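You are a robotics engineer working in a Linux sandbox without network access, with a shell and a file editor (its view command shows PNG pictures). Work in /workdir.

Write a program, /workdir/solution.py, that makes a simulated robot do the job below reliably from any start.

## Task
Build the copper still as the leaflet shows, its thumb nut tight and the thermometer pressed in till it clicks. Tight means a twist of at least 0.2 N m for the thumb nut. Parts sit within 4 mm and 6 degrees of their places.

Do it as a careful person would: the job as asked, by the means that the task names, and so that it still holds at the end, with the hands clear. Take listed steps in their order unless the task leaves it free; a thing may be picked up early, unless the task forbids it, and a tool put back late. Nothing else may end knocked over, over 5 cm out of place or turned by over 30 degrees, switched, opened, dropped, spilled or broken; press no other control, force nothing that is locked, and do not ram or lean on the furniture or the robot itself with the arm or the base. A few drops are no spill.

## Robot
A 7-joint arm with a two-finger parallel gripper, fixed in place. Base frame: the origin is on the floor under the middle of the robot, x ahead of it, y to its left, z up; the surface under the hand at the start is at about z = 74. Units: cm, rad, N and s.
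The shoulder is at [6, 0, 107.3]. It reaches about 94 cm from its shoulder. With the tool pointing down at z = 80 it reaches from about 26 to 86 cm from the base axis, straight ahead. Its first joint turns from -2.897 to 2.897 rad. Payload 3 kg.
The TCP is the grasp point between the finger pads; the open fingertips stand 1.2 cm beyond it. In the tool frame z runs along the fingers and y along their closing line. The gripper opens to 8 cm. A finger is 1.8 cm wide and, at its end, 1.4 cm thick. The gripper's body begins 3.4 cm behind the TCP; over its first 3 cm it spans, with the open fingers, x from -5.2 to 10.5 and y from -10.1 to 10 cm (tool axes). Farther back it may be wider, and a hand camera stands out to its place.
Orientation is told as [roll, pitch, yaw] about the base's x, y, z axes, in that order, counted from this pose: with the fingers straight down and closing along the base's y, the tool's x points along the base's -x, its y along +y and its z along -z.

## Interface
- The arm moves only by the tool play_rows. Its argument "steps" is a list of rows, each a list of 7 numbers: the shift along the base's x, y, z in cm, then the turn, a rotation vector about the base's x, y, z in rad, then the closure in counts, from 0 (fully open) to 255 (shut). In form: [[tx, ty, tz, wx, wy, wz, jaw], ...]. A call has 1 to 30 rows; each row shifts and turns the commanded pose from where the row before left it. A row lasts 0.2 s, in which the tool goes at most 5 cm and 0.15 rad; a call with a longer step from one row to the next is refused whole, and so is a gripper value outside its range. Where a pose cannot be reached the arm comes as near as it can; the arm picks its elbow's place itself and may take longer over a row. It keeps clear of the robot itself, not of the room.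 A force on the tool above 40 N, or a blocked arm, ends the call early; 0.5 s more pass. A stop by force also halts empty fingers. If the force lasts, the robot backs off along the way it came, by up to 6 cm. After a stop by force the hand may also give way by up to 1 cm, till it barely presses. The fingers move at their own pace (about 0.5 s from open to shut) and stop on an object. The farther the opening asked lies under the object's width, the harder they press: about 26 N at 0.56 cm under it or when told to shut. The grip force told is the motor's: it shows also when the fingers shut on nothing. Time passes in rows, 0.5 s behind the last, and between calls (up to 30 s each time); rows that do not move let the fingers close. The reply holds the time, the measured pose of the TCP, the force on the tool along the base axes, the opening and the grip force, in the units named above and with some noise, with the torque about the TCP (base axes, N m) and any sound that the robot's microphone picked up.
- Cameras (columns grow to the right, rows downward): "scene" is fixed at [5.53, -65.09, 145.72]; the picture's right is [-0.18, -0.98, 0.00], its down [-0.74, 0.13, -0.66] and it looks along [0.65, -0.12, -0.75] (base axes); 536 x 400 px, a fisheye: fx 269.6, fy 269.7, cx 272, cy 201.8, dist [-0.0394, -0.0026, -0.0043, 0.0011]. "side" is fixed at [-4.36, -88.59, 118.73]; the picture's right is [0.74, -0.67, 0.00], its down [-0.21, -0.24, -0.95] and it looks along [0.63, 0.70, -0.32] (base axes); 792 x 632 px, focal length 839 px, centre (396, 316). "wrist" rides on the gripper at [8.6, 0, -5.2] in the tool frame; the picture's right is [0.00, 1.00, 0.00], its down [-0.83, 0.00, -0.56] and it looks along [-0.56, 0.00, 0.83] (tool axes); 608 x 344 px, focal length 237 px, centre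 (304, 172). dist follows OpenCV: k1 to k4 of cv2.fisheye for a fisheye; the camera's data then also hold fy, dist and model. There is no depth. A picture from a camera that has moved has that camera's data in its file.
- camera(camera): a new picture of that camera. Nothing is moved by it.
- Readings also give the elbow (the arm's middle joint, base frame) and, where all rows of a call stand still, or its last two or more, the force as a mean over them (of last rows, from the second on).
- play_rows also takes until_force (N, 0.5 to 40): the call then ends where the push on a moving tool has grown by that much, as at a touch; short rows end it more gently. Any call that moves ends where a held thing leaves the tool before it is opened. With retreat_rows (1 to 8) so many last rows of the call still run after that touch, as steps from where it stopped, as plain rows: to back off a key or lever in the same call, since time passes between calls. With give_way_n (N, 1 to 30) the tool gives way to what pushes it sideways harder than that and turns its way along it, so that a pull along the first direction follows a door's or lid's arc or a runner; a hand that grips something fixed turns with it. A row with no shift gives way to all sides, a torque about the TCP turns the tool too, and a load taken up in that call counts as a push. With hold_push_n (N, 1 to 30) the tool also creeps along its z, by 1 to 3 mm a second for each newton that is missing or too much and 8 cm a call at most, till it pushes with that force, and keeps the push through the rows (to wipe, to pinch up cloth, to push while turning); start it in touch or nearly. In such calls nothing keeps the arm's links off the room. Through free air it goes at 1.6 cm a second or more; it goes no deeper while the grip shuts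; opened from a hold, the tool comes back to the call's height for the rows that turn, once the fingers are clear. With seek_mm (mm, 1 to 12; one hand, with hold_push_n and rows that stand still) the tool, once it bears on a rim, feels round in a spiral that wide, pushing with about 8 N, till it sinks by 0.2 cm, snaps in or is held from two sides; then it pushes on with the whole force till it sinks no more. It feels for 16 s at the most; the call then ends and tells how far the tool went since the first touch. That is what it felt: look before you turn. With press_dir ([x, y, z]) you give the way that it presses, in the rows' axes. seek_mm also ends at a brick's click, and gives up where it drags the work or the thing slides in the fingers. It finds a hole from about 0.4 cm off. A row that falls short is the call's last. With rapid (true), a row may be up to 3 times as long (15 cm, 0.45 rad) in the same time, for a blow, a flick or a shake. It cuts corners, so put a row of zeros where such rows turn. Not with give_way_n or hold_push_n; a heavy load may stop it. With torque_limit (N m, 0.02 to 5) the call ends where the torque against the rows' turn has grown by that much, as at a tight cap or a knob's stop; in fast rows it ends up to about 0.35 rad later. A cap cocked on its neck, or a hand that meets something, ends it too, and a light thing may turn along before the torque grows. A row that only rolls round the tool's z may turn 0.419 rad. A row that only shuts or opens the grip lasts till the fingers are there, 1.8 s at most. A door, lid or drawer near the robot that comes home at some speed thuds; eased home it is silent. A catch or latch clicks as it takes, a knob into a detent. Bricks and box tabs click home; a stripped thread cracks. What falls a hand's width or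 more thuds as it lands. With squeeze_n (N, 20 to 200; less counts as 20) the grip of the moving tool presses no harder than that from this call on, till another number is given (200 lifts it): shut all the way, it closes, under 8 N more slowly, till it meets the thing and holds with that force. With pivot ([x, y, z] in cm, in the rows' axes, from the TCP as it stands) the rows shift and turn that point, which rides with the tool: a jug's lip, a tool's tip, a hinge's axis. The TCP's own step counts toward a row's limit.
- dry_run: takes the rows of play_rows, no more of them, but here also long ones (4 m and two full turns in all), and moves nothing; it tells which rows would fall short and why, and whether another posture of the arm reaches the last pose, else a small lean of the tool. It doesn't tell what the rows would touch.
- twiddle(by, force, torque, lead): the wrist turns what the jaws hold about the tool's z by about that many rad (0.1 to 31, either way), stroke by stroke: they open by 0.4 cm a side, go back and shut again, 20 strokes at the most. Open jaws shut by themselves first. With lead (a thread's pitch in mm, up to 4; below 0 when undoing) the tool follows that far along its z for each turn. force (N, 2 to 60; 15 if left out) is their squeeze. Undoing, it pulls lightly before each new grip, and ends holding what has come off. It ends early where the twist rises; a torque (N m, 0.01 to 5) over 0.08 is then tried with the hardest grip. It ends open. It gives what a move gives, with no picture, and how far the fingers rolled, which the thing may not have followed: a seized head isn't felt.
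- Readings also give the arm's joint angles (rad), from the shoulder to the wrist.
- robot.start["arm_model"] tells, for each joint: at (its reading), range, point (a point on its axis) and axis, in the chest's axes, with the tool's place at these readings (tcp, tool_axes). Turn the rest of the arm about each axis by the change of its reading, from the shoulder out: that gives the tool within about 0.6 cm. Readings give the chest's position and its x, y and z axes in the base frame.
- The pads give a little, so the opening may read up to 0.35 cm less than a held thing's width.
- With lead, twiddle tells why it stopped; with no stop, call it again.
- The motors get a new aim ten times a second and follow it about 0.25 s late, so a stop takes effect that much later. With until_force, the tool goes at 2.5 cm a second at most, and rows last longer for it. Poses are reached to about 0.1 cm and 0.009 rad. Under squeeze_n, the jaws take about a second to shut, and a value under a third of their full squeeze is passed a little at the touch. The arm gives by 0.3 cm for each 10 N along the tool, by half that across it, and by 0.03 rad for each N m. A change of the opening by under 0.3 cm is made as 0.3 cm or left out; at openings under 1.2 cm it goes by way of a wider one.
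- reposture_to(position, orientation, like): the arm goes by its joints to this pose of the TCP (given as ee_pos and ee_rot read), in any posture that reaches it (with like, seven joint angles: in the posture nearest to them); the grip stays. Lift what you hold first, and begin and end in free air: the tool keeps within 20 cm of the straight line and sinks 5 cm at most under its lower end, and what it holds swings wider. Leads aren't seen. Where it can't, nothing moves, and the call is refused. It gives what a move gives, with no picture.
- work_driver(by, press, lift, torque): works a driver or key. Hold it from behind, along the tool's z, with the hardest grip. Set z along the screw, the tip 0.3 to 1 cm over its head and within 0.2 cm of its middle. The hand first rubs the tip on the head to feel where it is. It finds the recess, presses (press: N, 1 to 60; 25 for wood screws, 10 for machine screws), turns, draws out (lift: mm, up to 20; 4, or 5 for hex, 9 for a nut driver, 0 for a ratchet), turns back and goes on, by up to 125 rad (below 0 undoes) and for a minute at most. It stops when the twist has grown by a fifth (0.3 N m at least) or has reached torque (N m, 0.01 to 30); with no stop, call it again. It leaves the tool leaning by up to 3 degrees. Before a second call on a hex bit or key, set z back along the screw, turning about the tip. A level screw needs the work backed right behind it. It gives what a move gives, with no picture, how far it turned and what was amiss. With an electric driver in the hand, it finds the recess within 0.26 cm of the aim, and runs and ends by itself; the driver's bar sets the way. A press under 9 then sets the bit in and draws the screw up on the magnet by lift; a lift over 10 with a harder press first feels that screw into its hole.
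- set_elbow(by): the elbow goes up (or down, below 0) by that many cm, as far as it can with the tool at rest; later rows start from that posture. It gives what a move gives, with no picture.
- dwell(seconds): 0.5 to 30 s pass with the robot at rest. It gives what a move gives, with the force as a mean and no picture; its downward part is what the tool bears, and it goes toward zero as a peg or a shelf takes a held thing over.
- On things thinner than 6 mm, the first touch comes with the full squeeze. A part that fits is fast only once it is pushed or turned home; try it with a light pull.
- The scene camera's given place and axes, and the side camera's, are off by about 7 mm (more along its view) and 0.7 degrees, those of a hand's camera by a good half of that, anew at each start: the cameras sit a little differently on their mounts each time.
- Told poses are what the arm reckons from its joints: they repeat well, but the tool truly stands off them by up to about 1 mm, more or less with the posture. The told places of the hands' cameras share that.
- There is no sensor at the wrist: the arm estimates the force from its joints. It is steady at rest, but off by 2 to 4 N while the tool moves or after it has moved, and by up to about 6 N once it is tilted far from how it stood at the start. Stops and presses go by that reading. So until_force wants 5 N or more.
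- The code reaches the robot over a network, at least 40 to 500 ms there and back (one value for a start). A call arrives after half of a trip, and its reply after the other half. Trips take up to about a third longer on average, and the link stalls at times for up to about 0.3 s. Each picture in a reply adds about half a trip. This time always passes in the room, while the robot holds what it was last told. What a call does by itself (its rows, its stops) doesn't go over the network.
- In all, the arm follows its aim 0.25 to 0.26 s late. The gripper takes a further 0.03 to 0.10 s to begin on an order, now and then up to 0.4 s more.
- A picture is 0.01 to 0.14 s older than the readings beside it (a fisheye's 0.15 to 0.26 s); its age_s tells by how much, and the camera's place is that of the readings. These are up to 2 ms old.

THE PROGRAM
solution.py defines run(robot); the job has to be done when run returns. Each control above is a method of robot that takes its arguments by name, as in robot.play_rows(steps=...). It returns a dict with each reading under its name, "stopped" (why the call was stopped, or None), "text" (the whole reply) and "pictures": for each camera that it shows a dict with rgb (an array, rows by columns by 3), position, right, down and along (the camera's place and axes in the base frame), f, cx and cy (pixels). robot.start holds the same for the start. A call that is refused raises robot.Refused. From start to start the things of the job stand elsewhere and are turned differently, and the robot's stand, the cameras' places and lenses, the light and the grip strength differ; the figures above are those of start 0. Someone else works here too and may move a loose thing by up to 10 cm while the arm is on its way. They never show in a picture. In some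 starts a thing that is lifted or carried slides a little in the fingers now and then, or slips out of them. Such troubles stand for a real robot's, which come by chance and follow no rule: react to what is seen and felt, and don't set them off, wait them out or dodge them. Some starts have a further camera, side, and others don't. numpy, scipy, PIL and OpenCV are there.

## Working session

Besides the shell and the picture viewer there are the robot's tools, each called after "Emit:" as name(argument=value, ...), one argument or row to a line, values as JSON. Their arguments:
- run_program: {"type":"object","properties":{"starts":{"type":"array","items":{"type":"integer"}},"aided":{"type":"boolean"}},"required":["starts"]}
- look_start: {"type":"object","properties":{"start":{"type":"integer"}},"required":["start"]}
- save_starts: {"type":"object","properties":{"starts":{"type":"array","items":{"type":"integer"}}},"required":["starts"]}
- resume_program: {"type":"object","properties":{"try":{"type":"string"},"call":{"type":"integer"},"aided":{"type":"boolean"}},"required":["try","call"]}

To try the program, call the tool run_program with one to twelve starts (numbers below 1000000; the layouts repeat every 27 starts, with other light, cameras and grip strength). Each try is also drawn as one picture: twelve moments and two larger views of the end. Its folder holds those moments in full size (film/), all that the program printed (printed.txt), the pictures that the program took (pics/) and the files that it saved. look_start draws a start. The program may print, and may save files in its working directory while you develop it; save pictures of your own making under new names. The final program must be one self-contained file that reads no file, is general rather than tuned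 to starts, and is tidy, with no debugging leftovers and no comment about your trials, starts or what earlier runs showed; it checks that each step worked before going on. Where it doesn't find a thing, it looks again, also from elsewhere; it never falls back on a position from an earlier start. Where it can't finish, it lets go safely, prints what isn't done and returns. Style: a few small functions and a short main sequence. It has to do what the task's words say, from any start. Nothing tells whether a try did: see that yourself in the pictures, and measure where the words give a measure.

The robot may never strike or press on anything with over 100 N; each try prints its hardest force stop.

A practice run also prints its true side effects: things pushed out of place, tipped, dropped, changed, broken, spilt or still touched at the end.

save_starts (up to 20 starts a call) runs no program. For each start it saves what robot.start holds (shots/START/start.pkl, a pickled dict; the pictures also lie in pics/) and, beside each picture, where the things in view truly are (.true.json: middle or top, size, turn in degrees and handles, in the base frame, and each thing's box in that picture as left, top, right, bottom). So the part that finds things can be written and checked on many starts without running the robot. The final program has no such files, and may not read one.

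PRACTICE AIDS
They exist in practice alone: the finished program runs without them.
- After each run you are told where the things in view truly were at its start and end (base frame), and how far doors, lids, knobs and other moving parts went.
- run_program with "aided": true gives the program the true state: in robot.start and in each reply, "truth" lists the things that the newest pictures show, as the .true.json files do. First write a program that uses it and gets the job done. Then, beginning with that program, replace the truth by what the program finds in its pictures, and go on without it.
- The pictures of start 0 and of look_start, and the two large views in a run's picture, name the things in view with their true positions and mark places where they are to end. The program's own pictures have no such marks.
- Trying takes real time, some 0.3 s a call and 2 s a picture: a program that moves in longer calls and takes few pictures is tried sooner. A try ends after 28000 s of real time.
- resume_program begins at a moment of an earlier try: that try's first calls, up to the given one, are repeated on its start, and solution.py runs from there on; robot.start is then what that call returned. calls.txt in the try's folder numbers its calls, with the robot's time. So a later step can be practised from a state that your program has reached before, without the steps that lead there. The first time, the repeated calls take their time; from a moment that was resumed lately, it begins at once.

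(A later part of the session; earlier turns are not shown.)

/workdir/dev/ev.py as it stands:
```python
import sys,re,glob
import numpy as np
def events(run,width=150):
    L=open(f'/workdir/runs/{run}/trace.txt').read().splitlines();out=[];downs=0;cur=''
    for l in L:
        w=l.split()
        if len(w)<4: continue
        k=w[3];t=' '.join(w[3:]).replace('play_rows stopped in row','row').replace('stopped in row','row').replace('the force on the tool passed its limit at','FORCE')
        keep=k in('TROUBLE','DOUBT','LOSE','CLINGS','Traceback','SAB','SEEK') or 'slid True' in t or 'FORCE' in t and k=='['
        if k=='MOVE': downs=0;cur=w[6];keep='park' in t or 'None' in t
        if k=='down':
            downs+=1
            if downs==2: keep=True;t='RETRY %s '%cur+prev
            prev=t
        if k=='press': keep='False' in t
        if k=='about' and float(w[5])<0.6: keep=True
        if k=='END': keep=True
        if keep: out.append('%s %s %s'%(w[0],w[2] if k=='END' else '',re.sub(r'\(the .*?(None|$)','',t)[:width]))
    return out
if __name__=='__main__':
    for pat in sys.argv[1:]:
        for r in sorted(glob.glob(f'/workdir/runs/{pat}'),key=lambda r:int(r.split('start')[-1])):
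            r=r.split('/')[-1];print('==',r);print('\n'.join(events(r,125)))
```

```bash
cd /workdir && export OMP_NUM_THREADS=1 OPENBLAS_NUM_THREADS=1; python dev/ev.py '031_start163' '031_start166' 031_start169 031_start177 031_start181 031_start186 | grep -v -E "SAB plan|TROUBLE dropped|LOSE .* recover|SEEK nut|None None" | cut -c1-125 | awk '{k=$0; sub(/^[0-9]+ +/,"",k); if(k!=p) print; p=k}' | awk '/^==/{n=0} {n++; if(n<=24) print}'; grep -h "SAB drop" runs/031*/trace.txt | wc -l
```

```text
== 031_start163
219  SEEK seal [ 0.01 0.05 -0.02] it sank and bears again, or is held from two sides;
250  SAB drop column 0 20 [71.07, 35.13, 85.58] 0.0
364  LOSE head line_up
364  TROUBLE not everything is where it was
405  SAB drop head 9 23 [74.83, 17.73, 94.05] 0.0
459  SEEK head [ 0.09 0.25 -0.04] it sank and bears again, or is held from two sides;
576  SAB drop nut 2 13 [53.27, -4.42, 87.24] 0.0
787  TROUBLE the neck cannot be reached
801  MOVE neck -> neck park
902  SAB drop thermometer 15 27 [74.16, -15.88, 103.88] 0.0
934  about thermometer 0.00 0 False False
963  about thermometer 0.41 3 [93.26 38.47 74.17] err [-15.45 41.45 0.05] tilt 9/92 seat [ 27.93 36.55 -28.43]
963  TROUBLE the thermometer cannot be reached
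1092 147c END ['thermometer']
== 031_start166
191  slid True err [-0.01 0.15 -0.08] tilt 0/3
201  SEEK seal [ 0. 0.03 -0.2 ] it sank and bears again, or is held from two sides;
357  SAB drop bottle 8 22 [57.98, -16.53, 90.22] 0.0
383  TROUBLE the bottle cannot be reached
501 191c END ['bottle', 'bracket', 'nut', 'jacket', 'coil', 'neck', 'thermometer']
== 031_start169
371  SAB drop bottle 0 18 [46.96, -28.3, 87.63] 0.0
597  SAB drop jacket 16 20 [58.02, -14.56, 104.21] 0.0
643  TROUBLE row 3: the held thing left the tool; the commanded pose is now the measured one
667  TROUBLE the jacket cannot be reached
775 119c END ['jacket', 'coil', 'neck', 'thermometer']
== 031_start177
60  SAB drop burner 0 16 [77.29, 14.12, 82.16] 0.0
264  SAB drop column 0 13 [48.39, 23.87, 85.57] 0.0
387  SAB drop head 0 26 [56.6, 49.38, 87.51] 0.0
671  SEEK jacket [ 0.08 -0.1 0.05] it sank and bears again, or is held from two sides;
790  SAB drop thermometer 11 26 [57.85, -14.44, 100.08] 0.0
813  TROUBLE the thermometer cannot be reached
930 92c END ['thermometer']
== 031_start181
60  SAB drop burner 19 22 [46.7, 0.58, 84.53] 0.0
485  SAB drop nut 16 21 [58.13, -24.67, 93.31] 0.0
532  TROUBLE the nut cannot be reached
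546  MOVE nut -> thermometer park
565  SAB drop thermometer 0 30 [57.72, -36.1, 85.3] 0.0
590  MOVE nut -> thermometer park
656  slid True err [ 0.56 -0.27 -0.37] tilt 29/47
842  SAB drop neck 10 28 [56.68, -34.4, 91.89] 0.0
866  about neck 0.47 3 [ 60.73 -36.72 74.71] err [ 1.33 -1.02 -0.55] tilt 12/76 yaw -98/-104.0 seat [ 10.51 -26.61 -23.69]
877  about neck 0.45 3 [ 58.02 -34.94 75.07] err [ 0.34 -0.11 -1.22] tilt 54/76 yaw 85/-104.0 seat [ 7.79 -24.83 -23.33]
908  about neck 0.35 3 [ 64.68 -36.07 75.01] err [ 4.52 -1.21 -0.25] tilt 12/76 yaw 82/-104.0 seat [ 14.46 -25.96 -23.39]
919  about neck 0.33 3 [ 68.87 -36.09 74.81] err [ 6.96 -0.82 -1.41] tilt 51/76 yaw 91/-104.0 seat [ 18.65 -25.98 -23.59]
948  about neck 0.34 3 [ 60.03 -40.1 75.81] err [ 2.88 -5.29 -2. ] tilt 88/76 yaw 80/-104.0 seat [ 9.81 -29.99 -22.59]
958  about neck 0.31 3 [ 65.9 -37.78 74.92] err [ 5.16 -2.52 -0.45] tilt 20/76 yaw 76/-104.0 seat [ 15.68 -27.67 -23.48]
958  TROUBLE the neck was not found
984  about neck 0.43 3 [ 60.63 -36.81 74.86] err [ 1.23 -1.11 -0.4 ] tilt 12/76 yaw -102/-104.0 seat [ 10.4 -26.7 -23.54]
995  about neck 0.45 3 [ 60.53 -37.48 75.16] err [ 1.1 -1.75 -0.1 ] tilt 12/76 yaw -96/-104.0 seat [ 10.31 -27.37 -23.24]
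1026  about neck 0.35 3 [ 58.13 -35.04 75.72] err [ 0.83 -0.71 -1.85] tilt 83/76 yaw 68/-104.0 seat [ 7.9 -24.93 -22.68]
1040  about neck 0.29 3 [ 66.35 -38.87 74.53] err [ 5.54 -3.16 -0.9 ] tilt 24/76 yaw 90/-104.0 seat [ 16.13 -28.76 -23.87]
1071  about neck 0.43 3 [ 61.82 -36.16 75.1 ] err [ 2.02 -0.86 -0.1 ] tilt 0/76 yaw 88/-104.0 seat [ 11.59 -26.05 -23.3 ]
1083  about neck 0.32 3 [ 66.24 -38.96 75.09] err [ 5.51 -3.64 -0.27] tilt 20/76 yaw -107/-104.0 seat [ 16.01 -28.85 -23.31]
1083  TROUBLE the neck was not found
1108  about neck 0.44 3 [ 61.91 -36.22 74.56] err [ 1.73 -1.35 -0.7 ] tilt 12/76 yaw 92/-104.0 seat [ 11.68 -26.11 -23.84]
== 031_start186
144  SAB drop stove 11 12 [58.49, 15.24, 89.6] 0.0
392  TROUBLE row 3: the held thing left the tool; the commanded pose is now the measured one
479  SAB drop bracket 19 19 [66.98, -2.12, 93.58] 0.0
492  DOUBT bottle err [-1.36 -0.01 -0.25] tilt 0/24
503  about bracket 0.30 3 [68.33 -4.3 79.59] err [ 5.43 -2.37 -5.94] tilt 94/50 yaw 80/-91.0 seat [ 5.19 -2.24 -5.71]
513  about bracket 0.46 3 [63.59 -2.42 85.67] err [ 0.18 -0.42 0.56] tilt 16/50 yaw -92/-91.0 seat [ 0.44 -0.36 0.37]
554  about bottle 0.37 3 [59.49 -2.73 77.52] err [-1.06 -0.01 1.25] tilt 19/24 seat [-0.91 -0.67 1.72]
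554  LOSE bottle sightings
575  about bottle 0.57 3 [60.11 -3.52 76.67] err [-0.87 -0.18 0.35] tilt 21/24 seat [-0.29 -1.46 0.87]
585  about bottle 0.37 3 [59.56 -0.74 76.45] err [-1. 0.2 0.05] tilt 24/24 seat [-0.83 1.32 0.65]
613  about bottle 0.37 3 [76.71 -5.61 73.94] err [14.47 -2.88 -2.2 ] tilt 12/24 seat [16.31 -3.55 -1.86]
623  TROUBLE the bottle cannot be reached
734 182c END ['bottle', 'bracket', 'nut', 'jacket', 'coil', 'neck', 'thermometer']
41
```

```bash
cd /workdir && ls && wc -l src/*.py && cat dev/mk.py && ls runs | tail -15
```

```text
dev
pics
runs
shots
solution.py
src
start0
  268 src/a_geom.py
  103 src/b_kit.py
  311 src/c_view.py
  359 src/d_plan.py
   70 src/e_arm.py
  239 src/f_bench.py
  282 src/g_job.py
 1632 total
import sys,glob
def mk(extra=()):
    files=sorted(glob.glob('/workdir/src/*.py'))+[f'/workdir/dev/{e}.py' for e in extra]
    open('/workdir/solution.py','w').write(''.join(open(f).read() for f in files))
if __name__=='__main__': mk(sys.argv[1:])
028_start155
029_start155
030_start155
031_start162
031_start163
031_start165
031_start166
031_start169
031_start170
031_start172
031_start176
031_start177
031_start179
031_start181
031_start186
```

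```bash
cd /workdir && cat src/a_geom.py src/b_kit.py
```

```text
"""Builds the copper still as its leaflet shows. Lengths are in cm, angles in rad, forces in N."""
from collections import Counter
from contextlib import suppress
from dataclasses import dataclass
from functools import cache, cached_property
from itertools import product
from operator import itemgetter

import cv2
import numpy as np
from scipy import ndimage
from scipy.linalg import block_diag
from scipy.sparse import coo_matrix, csgraph
from scipy.spatial import ConvexHull, Delaunay, cKDTree
from scipy.spatial.transform import Rotation

UP = np.array([0.0, 0.0, 1.0])


# ------------------------------------------------------------------ geometry

def unit(v):
    v = np.asarray(v, float)
    return v / (np.linalg.norm(v, axis=-1, keepdims=True) + 1e-12)


def rot(vector):
    return cv2.Rodrigues(np.asarray(vector, float))[0]


def rotvec(matrix):
    return Rotation.from_matrix(matrix).as_rotvec()


def pose(position=(0, 0, 0), turn=(0, 0, 0)):
    """A 4 x 4 pose from a position and a rotation (vector or matrix)."""
    result = np.eye(4)
    result[:3, :3] = turn if np.ndim(turn) == 2 else rot(turn)
    result[:3, 3] = position
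    return result


def poses(positions, turns):
    """An array of poses from arrays of positions and rotation vectors."""
    result = np.tile(np.eye(4), (len(turns), 1, 1))
    result[:, :3, :3], result[:, :3, 3] = Rotation.from_rotvec(turns).as_matrix(), positions
    return result


def inverse(frame):
    return pose(-frame[:3, :3].T @ frame[:3, 3], frame[:3, :3].T)


def carry(frame, points):
    return np.asarray(points, float) @ frame[:3, :3].T + frame[:3, 3]


def carry_all(frames, points):
    frames = np.float32(frames)
    return np.float32(points) @ frames[:, :3, :3].transpose(0, 2, 1) + frames[:, None, :3, 3]


def shifted(frame, by):
    return pose(frame[:3, 3] + by, frame[:3, :3])


def turned(frame, vector, about=None):
    """The pose turned by a rotation vector (base axes) about a point, by default its origin."""
    about = frame[:3, 3] if about is None else np.asarray(about)
    return pose(about, vector) @ shifted(frame, -about)


def apart(a, b, lever=10):
    """How far two poses are apart, a turn counting as on a lever."""
    return np.linalg.norm(a[:3, 3] - b[:3, 3]) + lever * np.linalg.norm(rotvec(a[:3, :3] @ b[:3, :3].T))


def yaw_of(frame):
    return np.arctan2(frame[..., 1, 0], frame[..., 0, 0])


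def tilt_of(frame):
    return np.arccos(np.clip(frame[..., 2, 2], -1, 1))


def heading(angle):
    return np.stack([np.cos(angle), np.sin(angle), np.zeros_like(angle)], -1)


def wrapped(angle):
    return (angle + np.pi) % (2 * np.pi) - np.pi


def grid(*axes):
    return np.stack(np.meshgrid(*axes, indexing="ij"), -1).reshape(-1, len(axes))


def in_blocks(function, array, size):
    """Applies a function to a long array piece by piece, to spare memory."""
    return np.concatenate([function(block) for block in np.array_split(array, len(array) // size + 1)])


def thinned(points, spacing):
    return points[np.unique(np.rint(points / spacing), axis=0, return_index=True)[1]]


def along(a, b, spacing):
    """Evenly spread points between a and b, without the ends."""
    a, b = np.asarray(a, float), np.asarray(b, float)
    count = max(1, int(round(np.linalg.norm(b - a) / spacing)))
    return a + (np.arange(count)[:, None] + 0.5) / count * (b - a)


# ------------------------------------------------------------------ solids
# Each solid tells its signed distance from points, and its edges (points, tangents) for an eye.

class Lathe:
    """A closed (radius, height) outline, anticlockwise, turned about an upright axis.
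    A third number marks a corner that shows as a circle."""
    CELL = 0.04

    def __init__(self, outline, at=(0, 0)):
        self.at = np.array([*at, 0.0])
        self.marked = [len(corner) > 2 for corner in outline]
        self.outline = np.array([corner[:2] for corner in outline], float)
        radius, (low, high) = self.outline[:, 0].max(), np.sort(self.outline[:, 1])[[0, -1]]
        self.bounds = self.at + [[-radius, -radius, low], [radius, radius, high]]
        self.origin = np.array([0, low - 1])
        filled = np.zeros((int((high - low + 2) / self.CELL), int((radius + 1) / self.CELL)), np.uint8)
        cv2.fillPoly(filled, [np.int32(np.round((self.outline - self.origin) / self.CELL * 16))], 1, shift=4)
        inside, outside = (ndimage.distance_transform_edt(cells) for cells in (filled, 1 - filled))
        self.field = (outside - inside + filled) * self.CELL

    def distance(self, points):
        points = points - self.at
        cell = np.stack([points[..., 2] - self.origin[1], np.hypot(points[..., 0], points[..., 1])], -1) / self.CELL
        index = np.clip(np.rint(cell), 0, np.array(self.field.shape) - 1).astype(int)
        near, beyond = self.field[index[..., 0], index[..., 1]], np.abs(cell - index) * self.CELL
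        return near + np.where(near > 0.5, np.hypot(beyond[..., 0], beyond[..., 1]), 0)

    def edges(self, eye, spacing):
        eye = eye - self.at
        reach, bearing = np.hypot(eye[0], eye[1]) + 1e-6, np.arctan2(eye[1], eye[0])
        corners = self.outline
        steps = np.roll(corners, -1, 0) - corners
        normals = unit(steps[:, ::-1] * [1, -1])
        level = normals[:, 0] * corners[:, 0] + normals[:, 1] * (corners[:, 1] - eye[2])
        for i, (radius, height) in enumerate(corners):
            if radius > 0:
                angles = along([0], [2 * np.pi], min(0.4, spacing / radius))[:, 0]
                facing = [normals[k, 0] * reach * np.cos(angles) > level[k] for k in (i - 1, i)]
                angles = bearing + angles[self.marked[i] | (facing[0] != facing[1])]
                yield self.at + radius * heading(angles) + height * UP, heading(angles + np.pi / 2)
            if abs(level[i]) < normals[i, 0] * reach:
                for sign in (-1, 1):
                    plane = np.stack([heading(bearing + sign * np.arccos(level[i] / normals[i, 0] / reach)), UP])
                    points = along(corners[i], corners[i] + steps[i], spacing) @ plane
                    yield self.at + points, np.tile(unit(steps[i]) @ plane, (len(points), 1))


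class Block:
    """A box between two corners; its lowest edges are left out where they lie in shadow."""

    def __init__(self, low, high, foot=False):
        self.foot, self.bounds = foot, np.array([low, high], float)

    def distance(self, points):
        beyond = np.maximum(self.bounds[0] - points, points - self.bounds[1])
        return np.linalg.norm(np.maximum(beyond, 0), axis=-1) + np.minimum(beyond.max(-1), 0)

    def edges(self, eye, spacing):
        for axis, corner in product(range(3), product((0, 1), repeat=3)):
            if corner[axis] == 0 and (axis == 2 or corner[2] or self.foot):
                start = self.bounds[corner, range(3)]
                step = np.eye(3)[axis] * (self.bounds[1] - self.bounds[0])
                points = along(start, start + step, spacing)
                yield points, np.tile(unit(step), (len(points), 1))


class Pipe:
    """A round tube along a path."""

    def __init__(self, radius, path):
        self.radius, self.path = radius, np.array(path, float)
        self.bounds = np.array([self.path.min(0) - radius, self.path.max(0) + radius])

    def distance(self, points):
        gaps = []
        for a, b in zip(self.path, self.path[1:]):
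            share = np.clip((points - a) @ (b - a) / np.sum((b - a) ** 2), 0, 1)
            gaps.append(np.linalg.norm(points - a - share[..., None] * (b - a), axis=-1))
        return np.min(gaps, 0) - self.radius

    def edges(self, eye, spacing):
        for a, b in zip(self.path, self.path[1:]):
            points = along(a, b, spacing)
            side = self.radius * unit(np.cross(b - a, eye - a))
            yield np.vstack([points + side, points - side]), np.tile(unit(b - a), (2 * len(points), 1))


class Shape:
    """A rigid thing made of solids, the most telling one first, with the rims (x, y, z, radius) of its holes.
    Only the first hole is wide enough to count as room."""

    def __init__(self, *solids, rims=(), spacing=0.25):
        self.solids, self.rims, self.spacing = solids, rims, spacing
        corners = np.vstack([solid.bounds for solid in solids])
        self.bounds = np.array([corners.min(0), corners.max(0)])
        self.middle = self.bounds.mean(0)
        self.radius = np.linalg.norm(self.bounds[1] - self.middle)
        self.aspects = {}

    @cached_property
    def cloud(self):
        """Points spread over the surface."""
        step = 2.2 * self.spacing
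        points = grid(*(np.arange(low - step / 2, high + step, step) for low, high in self.bounds.T))
        points = points[np.abs(self.distance(points) - 0.3 * step) < 0.6 * step]
        slope = unit(np.stack([self.distance(points + e) - self.distance(points - e) for e in 0.1 * np.eye(3)], 1))
        return np.float32(np.clip(points - slope * self.distance(points)[:, None], *self.bounds))

    @cached_property
    def probes(self):
        """A dozen points far apart on the first solid, at which colours are sampled."""
        points = self.cloud[self.solids[0].distance(self.cloud) < 0.1]
        chosen = [points[0]]
        for _ in range(12):
            chosen.append(points[np.linalg.norm(points[:, None] - chosen, axis=-1).min(1).argmax()])
        return np.array(chosen[1:])

    def distance(self, points):
        distance = np.min([solid.distance(points) for solid in self.solids], 0)
        for x, y, _, radius in self.rims[:1]:
            distance = np.maximum(distance, radius - np.hypot(points[..., 0] - x, points[..., 1] - y))
        return distance

    def hides(self, points, eye, depth=-0.02):
        """Whether the way from each point to the eye leads through this shape."""
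        rays = unit(eye - points)
        nearest = np.sum((self.middle - points) * rays, 1)
        close = np.linalg.norm(points + rays * nearest[:, None] - self.middle, axis=1) < self.radius
        active, gone = np.flatnonzero(close), np.maximum(nearest - self.radius, 0.08)
        end = np.minimum(nearest + self.radius, np.linalg.norm(eye - points, axis=1))
        hidden = np.zeros(len(points), bool)
        while len(active):
            gap = self.distance(points[active] + rays[active] * gone[active, None])
            hidden[active] = gap < depth
            gone[active] += np.maximum(0.7 * (gap - depth), 0.1)
            active = active[~hidden[active] & (gone[active] < end[active])]
        return hidden

    def edges(self, eye):
        """Points and tangents of the edges that show from the eye, all in the shape's own axes."""
        found = [edge for solid in self.solids for edge in solid.edges(eye, self.spacing)]
        for *centre, radius in self.rims:
            angles = along([0], [2 * np.pi], min(0.4, self.spacing / radius))[:, 0]
            found.append((centre + radius * heading(angles), heading(angles + np.pi / 2)))
        points, tangents = (np.vstack(column) for column in zip(*found))
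        shown = ~self.hides(points, eye)
        return points[shown], tangents[shown]

    def aspect(self, way):
        """A thinned set of edges as seen from afar along a direction given in whole numbers."""
        if way not in self.aspects:
            points, tangents = self.edges(self.middle + 30 * unit(way))
            chosen = np.linspace(0, len(points) - 1, int(30 + 4 * self.radius)).astype(int)
            self.aspects[way] = np.float32([points[chosen], points[chosen] + 0.1 * tangents[chosen]])
        return self.aspects[way]


# ------------------------------------------------------------------ the kit

TABLE = 74.0
TABLE_TOP = np.array([[-63.5, -33.5], [55.5, 45.0]])    # corners in the base's axes, with walls left and behind


@dataclass
class Part:
    """A part's shape (origin under its foot) and its seat in the axes of what it sits on."""
    shape: Shape
    colours: str
    on: str = None
    seat: tuple = (0, 0, 0)
    depth: float = 0.0      # how far it goes down into or over its seat
    grips: tuple = ()       # x, y, z, width, turn of the jaws about z, and a cost
    round: bool = True
    proud: float = 0.35     # how high over its seat it may stop and still be in
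    play: float = 0.12      # how far it can be set off the middle of its seat


def spigot(x):
    return Lathe([(0, 0), (.4, 0), (.6, .4), (.6, 1.1), (1.03, 1.1), (1.03, 1.65), (0, 1.65)], (x, 0))


KIT = {
    "base": Part(Shape(
        Block([-14, -7.5, 0], [14, 7.5, 1.72]), Block([5.93, 2.67, 1.7], [8.07, 6.74, 11.22]),
        Lathe([(2.13, 1.72), (3.64, 1.72), (3.64, 2.22, 1), (2.13, 2.22, 1)], (-7, -1.2)),
        Lathe([(1.7, 1.72), (2.29, 1.72), (2.29, 2.77, 1), (1.7, 2.77, 1)], (7, -1.2)),
        Lathe([(0, 11.2), (.29, 11.2), (.29, 13.12), (0, 13.12)], (7, 3.8)),
        Lathe([(0, 11.2), (.23, 11.2), (.23, 12.32), (0, 12.32)], (7, 6)), spacing=0.3), "dark", round=False),
    "board": Part(Shape(
        Block([-10.5, -7.5, 0], [10.5, 7.5, .8]), Block([-10, -6.75, .8], [0, -.75, 3.4]),
        Block([-9.4, 2.8, .8], [9.4, 6.35, 2.75]), Block([3.4, -6.85, .8], [9.6, -6.1, 2]),
        Block([3.4, 1.2, .8], [9.6, 1.9, 2]),
        rims=[(-7.2, -3.75, 3.4, 1.68), (-7, 4.55, 2.75, .6), (7, 4.55, 2.75, .6)], spacing=0.3), "wood", round=False),
    "leaflet": Part(Shape(
        Block([10.6, 2.4, 0], [19.7, 7.3, .02]), Block([-21, .35, -.3], [21, 30.8, 0]), spacing=0.6),
        "dark", round=False),
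    "burner": Part(Shape(Lathe([
        (0, 0), (1.8, 0), (1.96, .15), (1.96, 2.1), (1.8, 2.33), (.83, 2.62), (.83, 2.87, 1), (.39, 2.9), (.39, 3.35),
        (.28, 3.35), (.28, 3.72), (0, 3.72)])),
        "brass", "base", (-7, -1.2, 1.8), 0.5, [(0, 0, 2.05, 3.95, 0, 0)]),
    "stove": Part(Shape(
        Lathe([(3.38, 3.9), (4.24, 3.88), (4.15, 5), (3.4, 4.94)]),
        Lathe([(3.9, 0), (4.18, 0), (4.24, 1.22), (3.77, 1.21)])),
        "dark", "base", (-7, -1.2, 1.8), 3.5, [(0, 3.8, 4.6, .85, 0, 0)]),
    "pot": Part(Shape(Lathe([
        (0, 0), (3.23, 0), (4.39, 1), (4.83, 2), (4.94, 3), (4.72, 4), (3.93, 5), (3.06, 5.8), (2.38, 6.2),
        (2.44, 7.1), (2.81, 7.24), (2.88, 7.5, 1), (2.07, 7.5, 1), (2.05, 1), (0, 1)])),
        "copper", "stove", (0, 0, 4.4), 0.6, [(0, 0, 7.5, 5.7, 0, 0)]),
    "seal": Part(Shape(Lathe([(1.84, 0), (2, 0), (2, .9), (2.83, .9), (2.83, 1.4, 1), (1.79, 1.38, 1)])),
        "pale", "pot", (0, 0, 6.7), 0.8, [(0, 2.3, 1.75, 1.05, 0, 0)], proud=0.45),
    "column": Part(Shape(Lathe([
        (1.4, 0), (1.65, 0), (1.65, 1), (2.56, 1.2), (2.61, 5.5), (2.77, 5.53), (2.78, 5.96), (2.37, 6, 1),
        (2.3, 1.4), (1.4, 1.2)])),
        "copper", "seal", (0, 0, .2), 1.2, [(0, 0, 5.6, 5.55, 0, 0), (0, 0, 3.5, 5.2, 0, 1)], proud=0.6),
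    "basket": Part(Shape(
        Lathe([(0, 2.6), (2.07, 2.6), (2.07, 2.95, 1), (0, 2.9)]),
        Lathe([(0, 0), (2.18, 0), (2.2, 2.8), (.3, 2.8), (.3, 4.85), (.68, 4.85), (.68, 6.2), (0, 6.2)])),
        "purple pale", "column", (0, 0, 1.6), 4.4, [(0, 0, 6, 1.35, 0, 0), (0, 0, 2.4, 4.35, 0, 1)]),
    "head": Part(Shape(Lathe([
        (0, 0), (2.08, 0), (2.22, .9), (2.77, 1.2), (3.5, 2.1), (3.66, 2.9), (3.37, 3.8), (2.42, 4.8), (1.25, 5.6),
        (1.08, 6), (1.09, 7.8, 1), (.73, 7.8, 1), (.65, 6), (0, 6)])),
        "copper", "column", (0, 0, 4.8), 3.0, [(0, 0, 7.6, 2.15, 0, 0)]),
    "bottle": Part(Shape(Lathe([
        (0, 0), (1.33, 0), (1.54, .2), (1.59, 5.16), (1.33, 5.83), (.98, 6.2), (.87, 7.9), (.63, 7.9, 1), (0, 7.6)])),
        "amber", "base", (7, -1.2, 1.8), 1.1, [(0, 0, 7.5, 1.8, 0, 0), (0, 0, 4.2, 3.15, 0, 1)]),
    "bracket": Part(Shape(Block([-2.4, -5.4, 0], [2.4, 5.4, .8], True),
                          rims=[(0, -2.75, .8, 1.65), (0, 2.25, .8, .32), (0, 4.45, .8, .32)]),
        "pale", "base", (7, 1.55, 11.3), 1.8,
        [*((0, y, .85, 4.8, np.pi / 2, abs(y) / 4) for y in (-2.4, 0, 1.4, 2.6, 4)), (0, -4.92, .85, .96, 0, 12)],
        round=False),
    "nut": Part(Shape(Lathe([(.3, 0), (.8, 0), (.8, .4), (1.33, .4), (1.33, 1.6, 1), (.3, 1.6, 1)])),
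        "brass", "base", (7, 3.8, 12.1), 1.1, [(0, 0, 1.55, 2.65, 0, 0)], proud=0.85),
    "jacket": Part(Shape(Lathe([
        (0, 0), (.35, 0), (.35, 1.4), (1.6, 1.4), (1.6, 2.4), (2.76, 2.29), (2.79, 11.3), (2.92, 11.4),
        (2.92, 11.77), (2.57, 11.8, 1), (2.5, 2.8), (0, 2.8)])),
        "copper", "bracket", (0, -2.75, -1.4), 2.2, [(0, 0, 11.4, 5.85, 0, 0), (0, 0, 8, 5.55, 0, 1)]),
    "coil": Part(Shape(
        Lathe([(0, 0), (2.25, 0), (2.4, .35), (2.18, .5), (2.18, 7.3), (0, 7.3)]),
        Lathe([(2.14, 7.9), (2.41, 7.9), (2.41, 8.4), (2.14, 8.4)]),
        Lathe([(0, 11.15), (1.07, 11.15), (1.1, 13.1), (.85, 13.1), (.65, 12.98, 1), (.6, 11.5), (0, 11.5)])),
        "copper brass", "jacket", (0, 0, 2.7), 9.1, [(0, 0, 12.72, 2.15, 0, 0), (0, 0, 5, 4.4, 0, 1)]),
    "neck": Part(Shape(
        Pipe(.55, [(-7, 0, 2.9), (-4, 0, 4.4), (4.4, 0, 4.4), (6.2, 0, 4.1), (6.9, 0, 3.3), (7, 0, 1.6)]),
        Lathe([(0, 1.65), (.78, 1.65), (.78, 5.4, 1), (.33, 5.4, 1), (.3, 4), (0, 4)], (-7, 0)),
        spigot(-7), spigot(7)),
        "copper brass", "head", (7, 0, 6.5), 1.3,
        [*((x, 0, 4.4, 1.1, 0, x * x / 8) for x in (-3.5, -2.3, 0, 2.7, 5)), (7, 0, 1.2, 2.06, np.pi / 2, 12),
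         *((-7, 0, 5, 1.56, turn, 6) for turn in (-0.5, 0, 0.5))], round=False, proud=0.7),
    "thermometer": Part(Shape(Lathe([(0, 0), (.25, 0), (.25, 1.8), (1.58, 1.8), (1.57, 3, 1), (0, 3)])),
        "pale", "neck", (-7, 0, 4.2), 1.2, [(0, 0, 2.9, 3.15, 0, 0)], proud=0.85, play=0),
}
STEPS = [name for name, part in KIT.items() if part.on]
ON_BOARD = {"bracket": (6.5, -2.4, 2), "thermometer": (-1.6, -4.8, 2.2), "jacket": (-7.2, -3.75, 1.1),
            "neck": (0, 4.55, 1.65)}
SET_DOWN = {"jacket": [89], "thermometer": [53], "bracket": [0], "neck": [0, 94, -94]}    # tilts in degrees
SEAT_PLAY = {"bracket": (0.6, 0.25), "nut": (1.0, 0.15), "thermometer": (1.1, 0.15)}    # height and lean while loose
NUT_TWIST = 0.3
LEAFLET_SLOPE = np.radians(60)
```

```bash
cd /workdir && cat src/d_plan.py
```

```text
# ------------------------------------------------------------------ reach and room

SHOULDER = np.array([6.0, 0.0, 107.3])
DOWN = pose(turn=np.diag([-1.0, 1.0, -1.0]))
EYE = np.array([8.6, 0.0, -5.2])
UPPER_ARM, FOREARM, FULL_STRETCH = 32.66, 39.28, 71.1
ROOMY = 4.0
BODY = np.float32([[[-2.3, 0, -5], [2.3, 10.2, -3.4]], [[-3.1, 0, -10.7], [3.1, 10.2, -5]],
                   [[-5.2, 0, -9], [0, 4, -4.4]], [[6.8, 0, -8.7], [10.8, 1.6, -4.3]],
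                   [[0, 0, -10.7], [7, 0.9, -6.5]], [[-8, 0, -15], [4.5, 8, -10.7]]])


def fingers(opening):
    """Boxes round one finger, in the tool's axes. Like BODY they stand for both sides of the hand."""
    return np.float32([[[-0.9, 0, -0.6], [0.9, 1.4, 1.2]], [[-1, 0, -2], [1, 2.1, -0.6]],
                       [[-1.1, 0, -3.4], [1.1, 2.8, -2]]]) + np.float32([0, opening / 2, 0])


def box_distance(boxes, points):
    x, y, z = points[..., 0], np.abs(points[..., 1]), points[..., 2]
    squares = [sum(np.square(value - np.clip(value, low, high)) for value, low, high in zip((x, y, z), *box))
               for box in boxes]
    return np.sqrt(np.min(squares, 0))


def box_points(boxes, spacing=np.inf):
    """Points on the faces of the boxes, or just their corners."""
    points = []
    for low, high in boxes:
        block = grid(*(np.linspace(a, b, int((b - a) / spacing) + 2) for a, b in zip(low, high)))
        points.append(block[np.any(np.isclose(block, low) | np.isclose(block, high), 1)])
    return np.vstack([np.vstack(points) * [1, side, 1] for side in (1, -1)])


def angle_about(axis, a, b):
    return np.arctan2(np.sum(np.cross(a, b) * axis, -1), np.sum(a * b, -1))


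class Posture:
    """How the arm stands, elbow up, for an array of tool poses."""

    def __init__(self, tools):
        ahead = tools[:, :3, 2]
        self.hub = tools[:, :3, 3] - 20.7 * ahead
        self.across = unit(np.cross(UP, self.hub - SHOULDER))
        for _ in range(4):
            out = unit(np.cross(ahead, self.across))
            self.wrist = self.hub - 8.8 * out
            span = self.wrist - SHOULDER
            self.stretch = length = np.linalg.norm(span, axis=1)
            bearing, rise = np.arctan2(span[:, 1], span[:, 0]), np.arcsin(span[:, 2] / length)
            upper, fore = (np.arccos(np.clip((a * a + length ** 2 - b * b) / (2 * a * length), -1, 1))
                           for a, b in ((UPPER_ARM, FOREARM), (FOREARM, UPPER_ARM)))
            lift, dip = rise + upper, rise - fore - 0.212
            forward = np.cos(dip)[:, None] * heading(bearing) + np.sin(dip)[:, None] * UP
            side, hinge = heading(bearing + np.pi / 2), np.cross(forward, ahead)
            self.across = unit(hinge * np.sign(np.sum(hinge * side, 1))[:, None] + 0.15 * side)
        self.elbow = SHOULDER + UPPER_ARM * (np.cos(lift)[:, None] * heading(bearing) + np.sin(lift)[:, None] * UP)
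        roll = angle_about(ahead, out, -tools[:, :3, 0])
        self.joints = np.stack([bearing, 1.315 - lift, 0 * lift, lift + 0.255 - dip,
                                angle_about(forward, side, self.across), angle_about(self.across, forward, ahead),
                                wrapped(roll + 0.785) - 0.785], 1)
        self.reachable = ((length < FULL_STRETCH) & (length > 24) & (self.joints[:, 5] > -0.45)
                          & (np.abs(self.joints[:, 6] + 0.785) < 2.6))

    def balls(self):
        """The middles of balls, 7 cm in radius, that enclose the arm behind the hand."""
        forearm = [self.wrist + share * (self.elbow - self.wrist) for share in (0.2, 0.4, 0.6)]
        return np.stack([self.hub, self.wrist - 4.5 * self.across, self.wrist + 4.5 * self.across, *forearm], 1)


def inside_room(points, places):
    """The height of points over the table, or their distance from a wall where that is less."""
    local = carry(inverse(places["base"]), points) if "base" in places else 0 * points
    walls = np.minimum(local[..., 0] - TABLE_TOP[0, 0], TABLE_TOP[1, 1] - local[..., 1])
    return np.minimum(points[..., 2] - TABLE, walls)


def gaps(tools, opening, places):
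    """Free room by tool pose and by thing (table and wall last), for the fingers and for the rest of the arm."""
    result = np.full((len(tools), len(places) + 1, 2), ROOMY)
    turns, origins, balls = np.float32(tools[:, :3, :3]), np.float32(tools[:, None, :3, 3]), Posture(tools).balls()
    for mover, boxes in enumerate((fingers(opening), BODY)):
        result[:, -1, mover] = inside_room(carry_all(tools, box_points(boxes)), places).min(1, initial=ROOMY)
        for k, (name, place) in enumerate(places.items()):
            shape = KIT[name].shape
            middles = ((np.float32(carry(place, shape.middle)) - origins) @ turns)[:, 0]
            near = (box_distance(boxes, middles) < shape.radius + ROOMY) & (result[:, :, mover].min(1) > 0)
            if near.any():
                cloud = np.float32(carry(place, shape.cloud))
                cloud = cloud[cKDTree(origins[near, 0]).query(cloud)[0] < (10, 22)[mover]]
                result[near, k, mover] = box_distance(boxes, (cloud - origins[near]) @ turns[near]).min(1, initial=ROOMY)
    arm = [KIT[name].shape.distance(carry(inverse(place), balls)) for name, place in places.items()]
    result[..., 1] = np.minimum(result[..., 1], np.stack([*arm, inside_room(balls, places)], 1).min(2) - 7)
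    return result


def burden(tools, opening, places, cost=0.0, limit=np.inf):
    """Adds to a cost what it takes to work at each tool pose, coming from behind and leaving upward.
    It is infinite where that cannot be done, or not under the limit."""
    posture, lean = Posture(tools), np.pi - tilt_of(tools)
    cost = cost + 4 * lean ** 2 + 0.1 * posture.joints[:, 6] ** 2 + posture.joints[:, 4] ** 2
    cost = np.where(posture.reachable, cost + np.exp(posture.stretch - FULL_STRETCH), np.inf)
    for up, back, things in [(0, 0, {})] + [(*step, places) for step in ((0, 0), (0, 4), (4, 0), (0, 8), (9, 0))]:
        alive = cost < limit
        if alive.any():
            room = gaps(pose(up * UP) @ tools[alive] @ pose(-back * UP), opening, things)
            crowding = 2 * np.exp(-room[..., 0] / 0.4) + 4 * np.exp(-room[..., 1] / 0.8) - 0.027
            cost[alive] += np.where((room < [0.03, 0.3]).any((1, 2)), np.inf, bool(things) * crowding.sum(1))
    return np.where(cost < limit, cost, np.inf)


def without(places, *names):
    return {name: place for name, place in places.items() if name not in names}


# ------------------------------------------------------------------ ways through the air

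def polar(tool):
    """A tool pose as bearing, radius and height about the shoulder, spin against the bearing, and lean."""
    x, y = tool[:2, 3] - SHOULDER[:2]
    level = (tool @ DOWN)[:3, :3]
    bearing, yaw = np.arctan2(y, x), 2 * np.arctan2(*Rotation.from_matrix(level).as_quat()[2:])
    lean = rotvec(rot(-yaw * UP) @ level)
    return np.array([bearing, np.hypot(x, y), tool[2, 3], wrapped(yaw - bearing - 0.785) + 0.785, *lean[:2]])


def from_polar(rows):
    bearing, radius, height, spin, roll, pitch = np.transpose(rows)[..., None]
    positions = SHOULDER * [1, 1, 0] + radius * heading(bearing[:, 0]) + height * UP
    return poses(positions, (bearing + spin) * UP) @ poses(0, np.c_[roll, pitch, 0 * roll]) @ DOWN


def rough_room(tools, points, places):
    """For each tool pose, to about a cm, how far the arm and the points that ride with it are from all things."""
    cloud = np.vstack([carry(place, KIT[name].shape.cloud) for name, place in places.items()])
    low, high = np.float32([cloud.min(0) - 11, cloud.max(0) + 11])
    empty = np.ones(np.int32(high - low) + 2, bool)
    empty[tuple(np.int32(cloud - low + 0.5).T)] = False
    field, corners = np.float32(ndimage.distance_transform_edt(empty)), points[ConvexHull(points).vertices]

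    def room(spots, outermost):
        cells = np.int32(np.clip(spots, low, high) - (low - 0.5))
        return np.minimum(field[cells[..., 0], cells[..., 1], cells[..., 2]].min(1),
                          inside_room(outermost, places).min(1) + 0.8)

    balls = Posture(tools).balls()
    hand = in_blocks(lambda block: room(carry_all(block, points), carry_all(block, corners)), tools, 300)
    return np.minimum(hand, room(balls, balls) - 6.5)


def route(start, goal, opening, places, load=None):
    """The best chain of tool poses from start to goal, or None. A load (points in the tool's axes) is carried low and
    round things; an empty hand goes high. Straight above both ends the way is taken to be free."""
    a, b = polar(start), polar(goal)
    change = np.abs(b - a)
    count = int(max(np.hypot(change[0] * max(a[1], b[1]), change[1]) / 3,
                    np.hypot(change[0] + change[3], np.linalg.norm(change[4:])) / 0.16)) + 2
    cells = grid(np.arange(count), np.arange(-6, 5), np.arange(int((TABLE - a[2]) / 2.5), max(int((128 - a[2]) / 2.5), 1)))
    rows = a + cells[:, :1] / (count - 1) * (b - a)
    rows[:, 1], rows[:, 2] = rows[:, 1] + 3 * cells[:, 1], a[2] + 2.5 * cells[:, 2]
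    tools = from_polar(rows)
    hand = np.vstack([box_points(fingers(opening), 1.8), box_points(BODY), thinned(box_points(BODY, 2), 2)])
    room = rough_room(tools, hand if load is None else np.vstack([hand, load]), places)
    ends = [(cells[:, 0] == k) & (cells[:, 1] == 0) & (rows[:, 2] > z - 0.01) & (rows[:, 2] < z + 10.1)
            for k, z in ((0, a[2]), (count - 1, b[2]))]
    if load is None:
        pace = 1 + 12 * np.exp((TABLE - rows[:, 2]) / 8)
    else:
        pace = 1 + 0.25 * np.abs(carry_all(tools, thinned(load, 2.5))[..., 2].min(1) - TABLE - 2)
    pace += 3 * np.exp(2 - room.clip(1)) + 50 * ~Posture(tools).reachable
    pairs = cKDTree(cells).query_pairs(1.8, output_type="ndarray")
    pairs = pairs[((room > 1.7) | ends[0] | ends[1])[pairs].all(1)]
    corners = carry_all(tools, [[0, 0, 3], EYE, [0, 10, -5], [0, -10, -5]])
    length = np.linalg.norm(corners[pairs[:, 0]] - corners[pairs[:, 1]], axis=-1).max(1) + 0.1
    squeeze = np.maximum(length + 1.5 - room[pairs].sum(1), 0) * ~(ends[0][pairs].all(1) | ends[1][pairs].all(1))
    graph = coo_matrix((length * pace[pairs].mean(1) + 20 * squeeze ** 2, pairs.T), (len(cells),) * 2)
    before = csgraph.dijkstra(graph, False, ends[1].argmax(), True)[1]
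    chain = [ends[0].argmax()]
    while before[chain[-1]] >= 0:
        chain.append(before[chain[-1]])
    return [*tools[chain[1:]], goal] if len(chain) > 1 else None


def viewpoints(point, distance, count, places):
    """Tool poses from which the camera sees a point, from sides far apart."""
    leans, spins = span(0.6, 0.3), np.arange(0, 6.2, np.pi / 4)
    angles = grid(leans, leans, spins)
    tools = poses(point, angles * [1, 1, 0]) @ poses(0, angles * UP) @ DOWN @ pose(-distance * UP)
    eyes, cost, chosen = carry_all(tools, [EYE])[:, 0], burden(tools, 8, places), []
    for name, place in places.items():
        shape, back = KIT[name].shape, inverse(place)
        if shape.distance(carry(back, point)) > 0.3:
            cost += 8 * shape.hides(carry(back, eyes), carry(back, point))
    while len(chosen) < count and np.isfinite(cost).any():
        chosen.append(cost.argmin())
        cost += 8 * np.exp(-np.sum((unit(eyes - point) - unit(eyes[chosen[-1]] - point)) ** 2, 1) / 0.25)
    return sorted(tools[chosen], key=lambda tool: polar(tool)[3])


# ------------------------------------------------------------------ choice of grasps

@dataclass
class Grasp:
    """A tool pose in a part's axes, with the part's width there."""
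    cost: float
    tool: np.ndarray
    width: float

    @property
    def opening(self):
        return min(8.0, self.width + 1.2)

    def fits(self, shape):
        """Whether the open hand gets there past the part itself, and both pads then bear on it."""
        cloud = carry(inverse(self.tool), shape.cloud)
        pads = carry(self.tool, grid([-0.6, 0, 0.6], np.array([-1, 1]) * (self.width / 2 - 0.2), [-0.3, 0.3, 0.85]))
        return (shape.distance(pads).reshape(3, 2, 3).min((0, 2)).max() < 0.03 and box_distance(BODY, cloud).min() > 0.5
                and all(box_distance(fingers(self.opening), cloud + back * UP).min() > 0.15 for back in (0, 1.5, 3)))


@cache
def grasps(name):
    """The ways to hold a part, the cheapest first."""
    part, found = KIT[name], []
    for x, y, z, width, turn, cost in part.grips:
        pitches = np.radians(span(176 if part.round else 56, 8))
        flips = [0] if part.round and not y else [0, np.pi]
        manners = [(0, shallow) for shallow in (0, 0.5, 1)]
        if name == "neck" and abs(x) < 3:
            manners = [(roll, 0) for roll in np.radians(span(40, 8))] + [(1.64, 0.6), (-1.64, 0.6)]
        for pitch, flip, (roll, shallow) in product(pitches, flips, manners):
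            higher, lean = 0.9 * abs(np.sin(pitch)) + 1.2 * (np.cos(pitch) - 1), np.hypot(pitch, roll)
            tool = pose((x, y, z), (turn + flip) * UP) @ pose(turn=(roll, 0, 0)) @ pose(higher * UP, (0, pitch, 0))
            found.append(Grasp(cost + 3 * lean ** 2 + lean + 2 * shallow, tool @ pose(shallow * UP) @ DOWN, width))
    return sorted((grasp for grasp in found if grasp.fits(part.shape)), key=lambda grasp: grasp.cost)


def spun(name, place):
    """The poses that are all the same to a part. Of a round part's, one has its y level."""
    level = np.arctan2(place[2, 1], place[2, 0]) * (tilt_of(place) > 0.1)
    spins = level + np.radians(np.arange(0, 360, 15)) if KIT[name].round else np.zeros(1)
    return place @ poses(0, spins[:, None] * UP)


@dataclass
class Goal:
    """Poses at any of which a part may be put, with a cost for each, and how deep it goes in there."""
    frames: np.ndarray
    costs: np.ndarray
    depth: float = 0.0


def plan(name, goal, places):
    """The cheapest way to take a part to a goal: its cost, the grasp and the part's pose to apply it to."""
    best, starts, others = (np.inf, None, None), spun(name, places[name]), without(places, name)
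    for grasp in grasps(name):
        if grasp.cost + goal.costs.min() >= best[0]:
            break
        there = burden(starts @ grasp.tool, grasp.opening, others, grasp.cost, best[0] - goal.costs.min())
        if np.isfinite(there).any():
            both = burden(goal.frames @ grasp.tool, grasp.opening, others, there.min() + goal.costs, best[0])
            if both.min() < best[0]:
                best = (both.min(), grasp, starts[there.argmin()])
    return best


def seat_of(name, places):
    """Where a part belongs. Round parts take the base's turn; the neck spans the head and the coil."""
    part, yaw = KIT[name], yaw_of(places["base"])
    if name == "neck" and "coil" in places and "head" in places:
        head, coil = places["head"][:3, 3], places["coil"][:3, 3]
        return pose([*(head + coil)[:2] / 2, head[2] + part.seat[2]], np.arctan2(*(coil - head)[1::-1]) * UP)
    return pose(carry(places[part.on], part.seat), yaw * UP)


def dead_centre(name, base):
    """A part's pose if it, and every part under it, sat in the very middle of its play."""
    return dead_centre(KIT[name].on, base) @ pose(KIT[name].seat) if KIT[name].on else base


def seating(name, places):
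    """The goal for a part on its seat. Its play is used to keep small offsets from adding up."""
    seat = seat_of(name, places)
    drift = (seat - dead_centre(name, places["base"]))[:3, 3] * [1, 1, 0]
    frames = spun(name, shifted(seat, -unit(drift) * min(np.linalg.norm(drift), KIT[name].play)))
    return Goal(frames, np.zeros(len(frames)), KIT[name].depth)


def free_spots(name, places, area):
    """A few spots within an area of the table that are far from all things, handy, and near the part."""
    spots = grid(*(np.arange(low, high, 2.0) for low, high in zip(area.min_bound, area.max_bound)))
    spots = spots[area.find_simplex(spots) >= 0]
    clouds = [carry(place, KIT[other].shape.cloud)[:, :2] for other, place in without(places, name).items()]
    room = cKDTree(np.vstack(clouds)).query(spots)[0] - KIT[name].shape.radius
    cost = (6 * np.exp(-room / 4) + ((np.linalg.norm(spots - SHOULDER[:2], axis=1) - 48) / 12) ** 2
            + 0.03 * np.linalg.norm(spots - places[name][:2, 3], axis=1))
    for _ in range(3):
        best = cost.argmin()
        yield np.array([*spots[best], TABLE]), cost[best] + 100 * (room[best] < 0.5)
        cost[np.linalg.norm(spots - spots[best], axis=1) < 8] = np.inf


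def parking(name, places, area):
    """Ways to set a part down for a better grasp: as upright as can be, and else with its top away from the robot."""
    part, frames, costs = KIT[name], [], []
    ways = resting(name, np.radians(SET_DOWN.get(name, [0, 12, 24, 36, 60, 90, 105])), 12)
    if part.round:
        ways = np.concatenate([ways @ pose(turn=turn * UP) for turn in (np.pi / 2, -np.pi / 2)])
    askew = np.abs(wrapped(yaw_of(ways) - yaw_of(places["base"]))) * (tilt_of(ways) < 0.1) * (not part.round)
    for spot, cost in free_spots(name, places, area):
        frames.append(pose(spot) @ ways)
        costs.append(cost + askew + tilt_of(ways) * (15 - 3 * ways[:, :2, 2] @ unit(spot - SHOULDER)[:2]))
    if name == "jacket" and "board" in places:
        frames.append(spun(name, places["board"] @ pose(ON_BOARD[name])))
        costs.append(np.zeros(len(frames[-1])))
    return Goal(np.concatenate(frames), np.concatenate(costs), part.depth * (name == "jacket"))


def way_on(name, places, area):
    """The next goal for a part: its seat, else a place where it can be taken anew; None if it is hemmed in.
    A lying neck can be stood up only high above the table, so it may first rest on its seat end for end."""
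    seat = seating(name, places)
    if plan(name, seat, places)[1]:
        return seat
    if not plan(name, seat, {**places, name: seat.frames[0]})[1]:
        return None
    goals = [parking(name, places, area)]
    if name == "neck" and tilt_of(places[name]) > 0.5:
        goals.insert(0, Goal(seat.frames @ pose(turn=np.pi * UP), seat.costs, seat.depth))
    return next((goal for goal in goals if plan(name, goal, places)[1]), None)


def handy(name, places):
    """Whether a part can be taken without much ado."""
    starts, others = spun(name, places[name]), without(places, name)
    return any(burden(starts @ grasp.tool, grasp.opening, others, grasp.cost, 13).min() < 13 for grasp in grasps(name))


def next_move(name, places, area):
    """Which part to move where, so as to get on with this one: one that it would wall off, the part
    itself, or a neighbour that is in its way."""
    later = [other for other in STEPS[STEPS.index(name) + 1:] if other in places]
    built = without(places, name, *later)
    for other in later:
        now = {**built, other: places[other]}
        if not handy(other, {**now, name: seat_of(name, places)}) and handy(other, now):
            if plan(other, parking(other, places, area), places)[1]:
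                return other, parking(other, places, area)
    goal = way_on(name, places, area)
    if goal:
        return name, goal
    ends = np.array([places[name][:3, 3], seat_of(name, places)[:3, 3]])
    for other in sorted(later, key=lambda other: np.linalg.norm(places[other][:3, 3] - ends, axis=1).min()):
        if way_on(name, without(places, other), area) and plan(other, parking(other, places, area), places)[1]:
            return other, parking(other, places, area)
    return None, None
```

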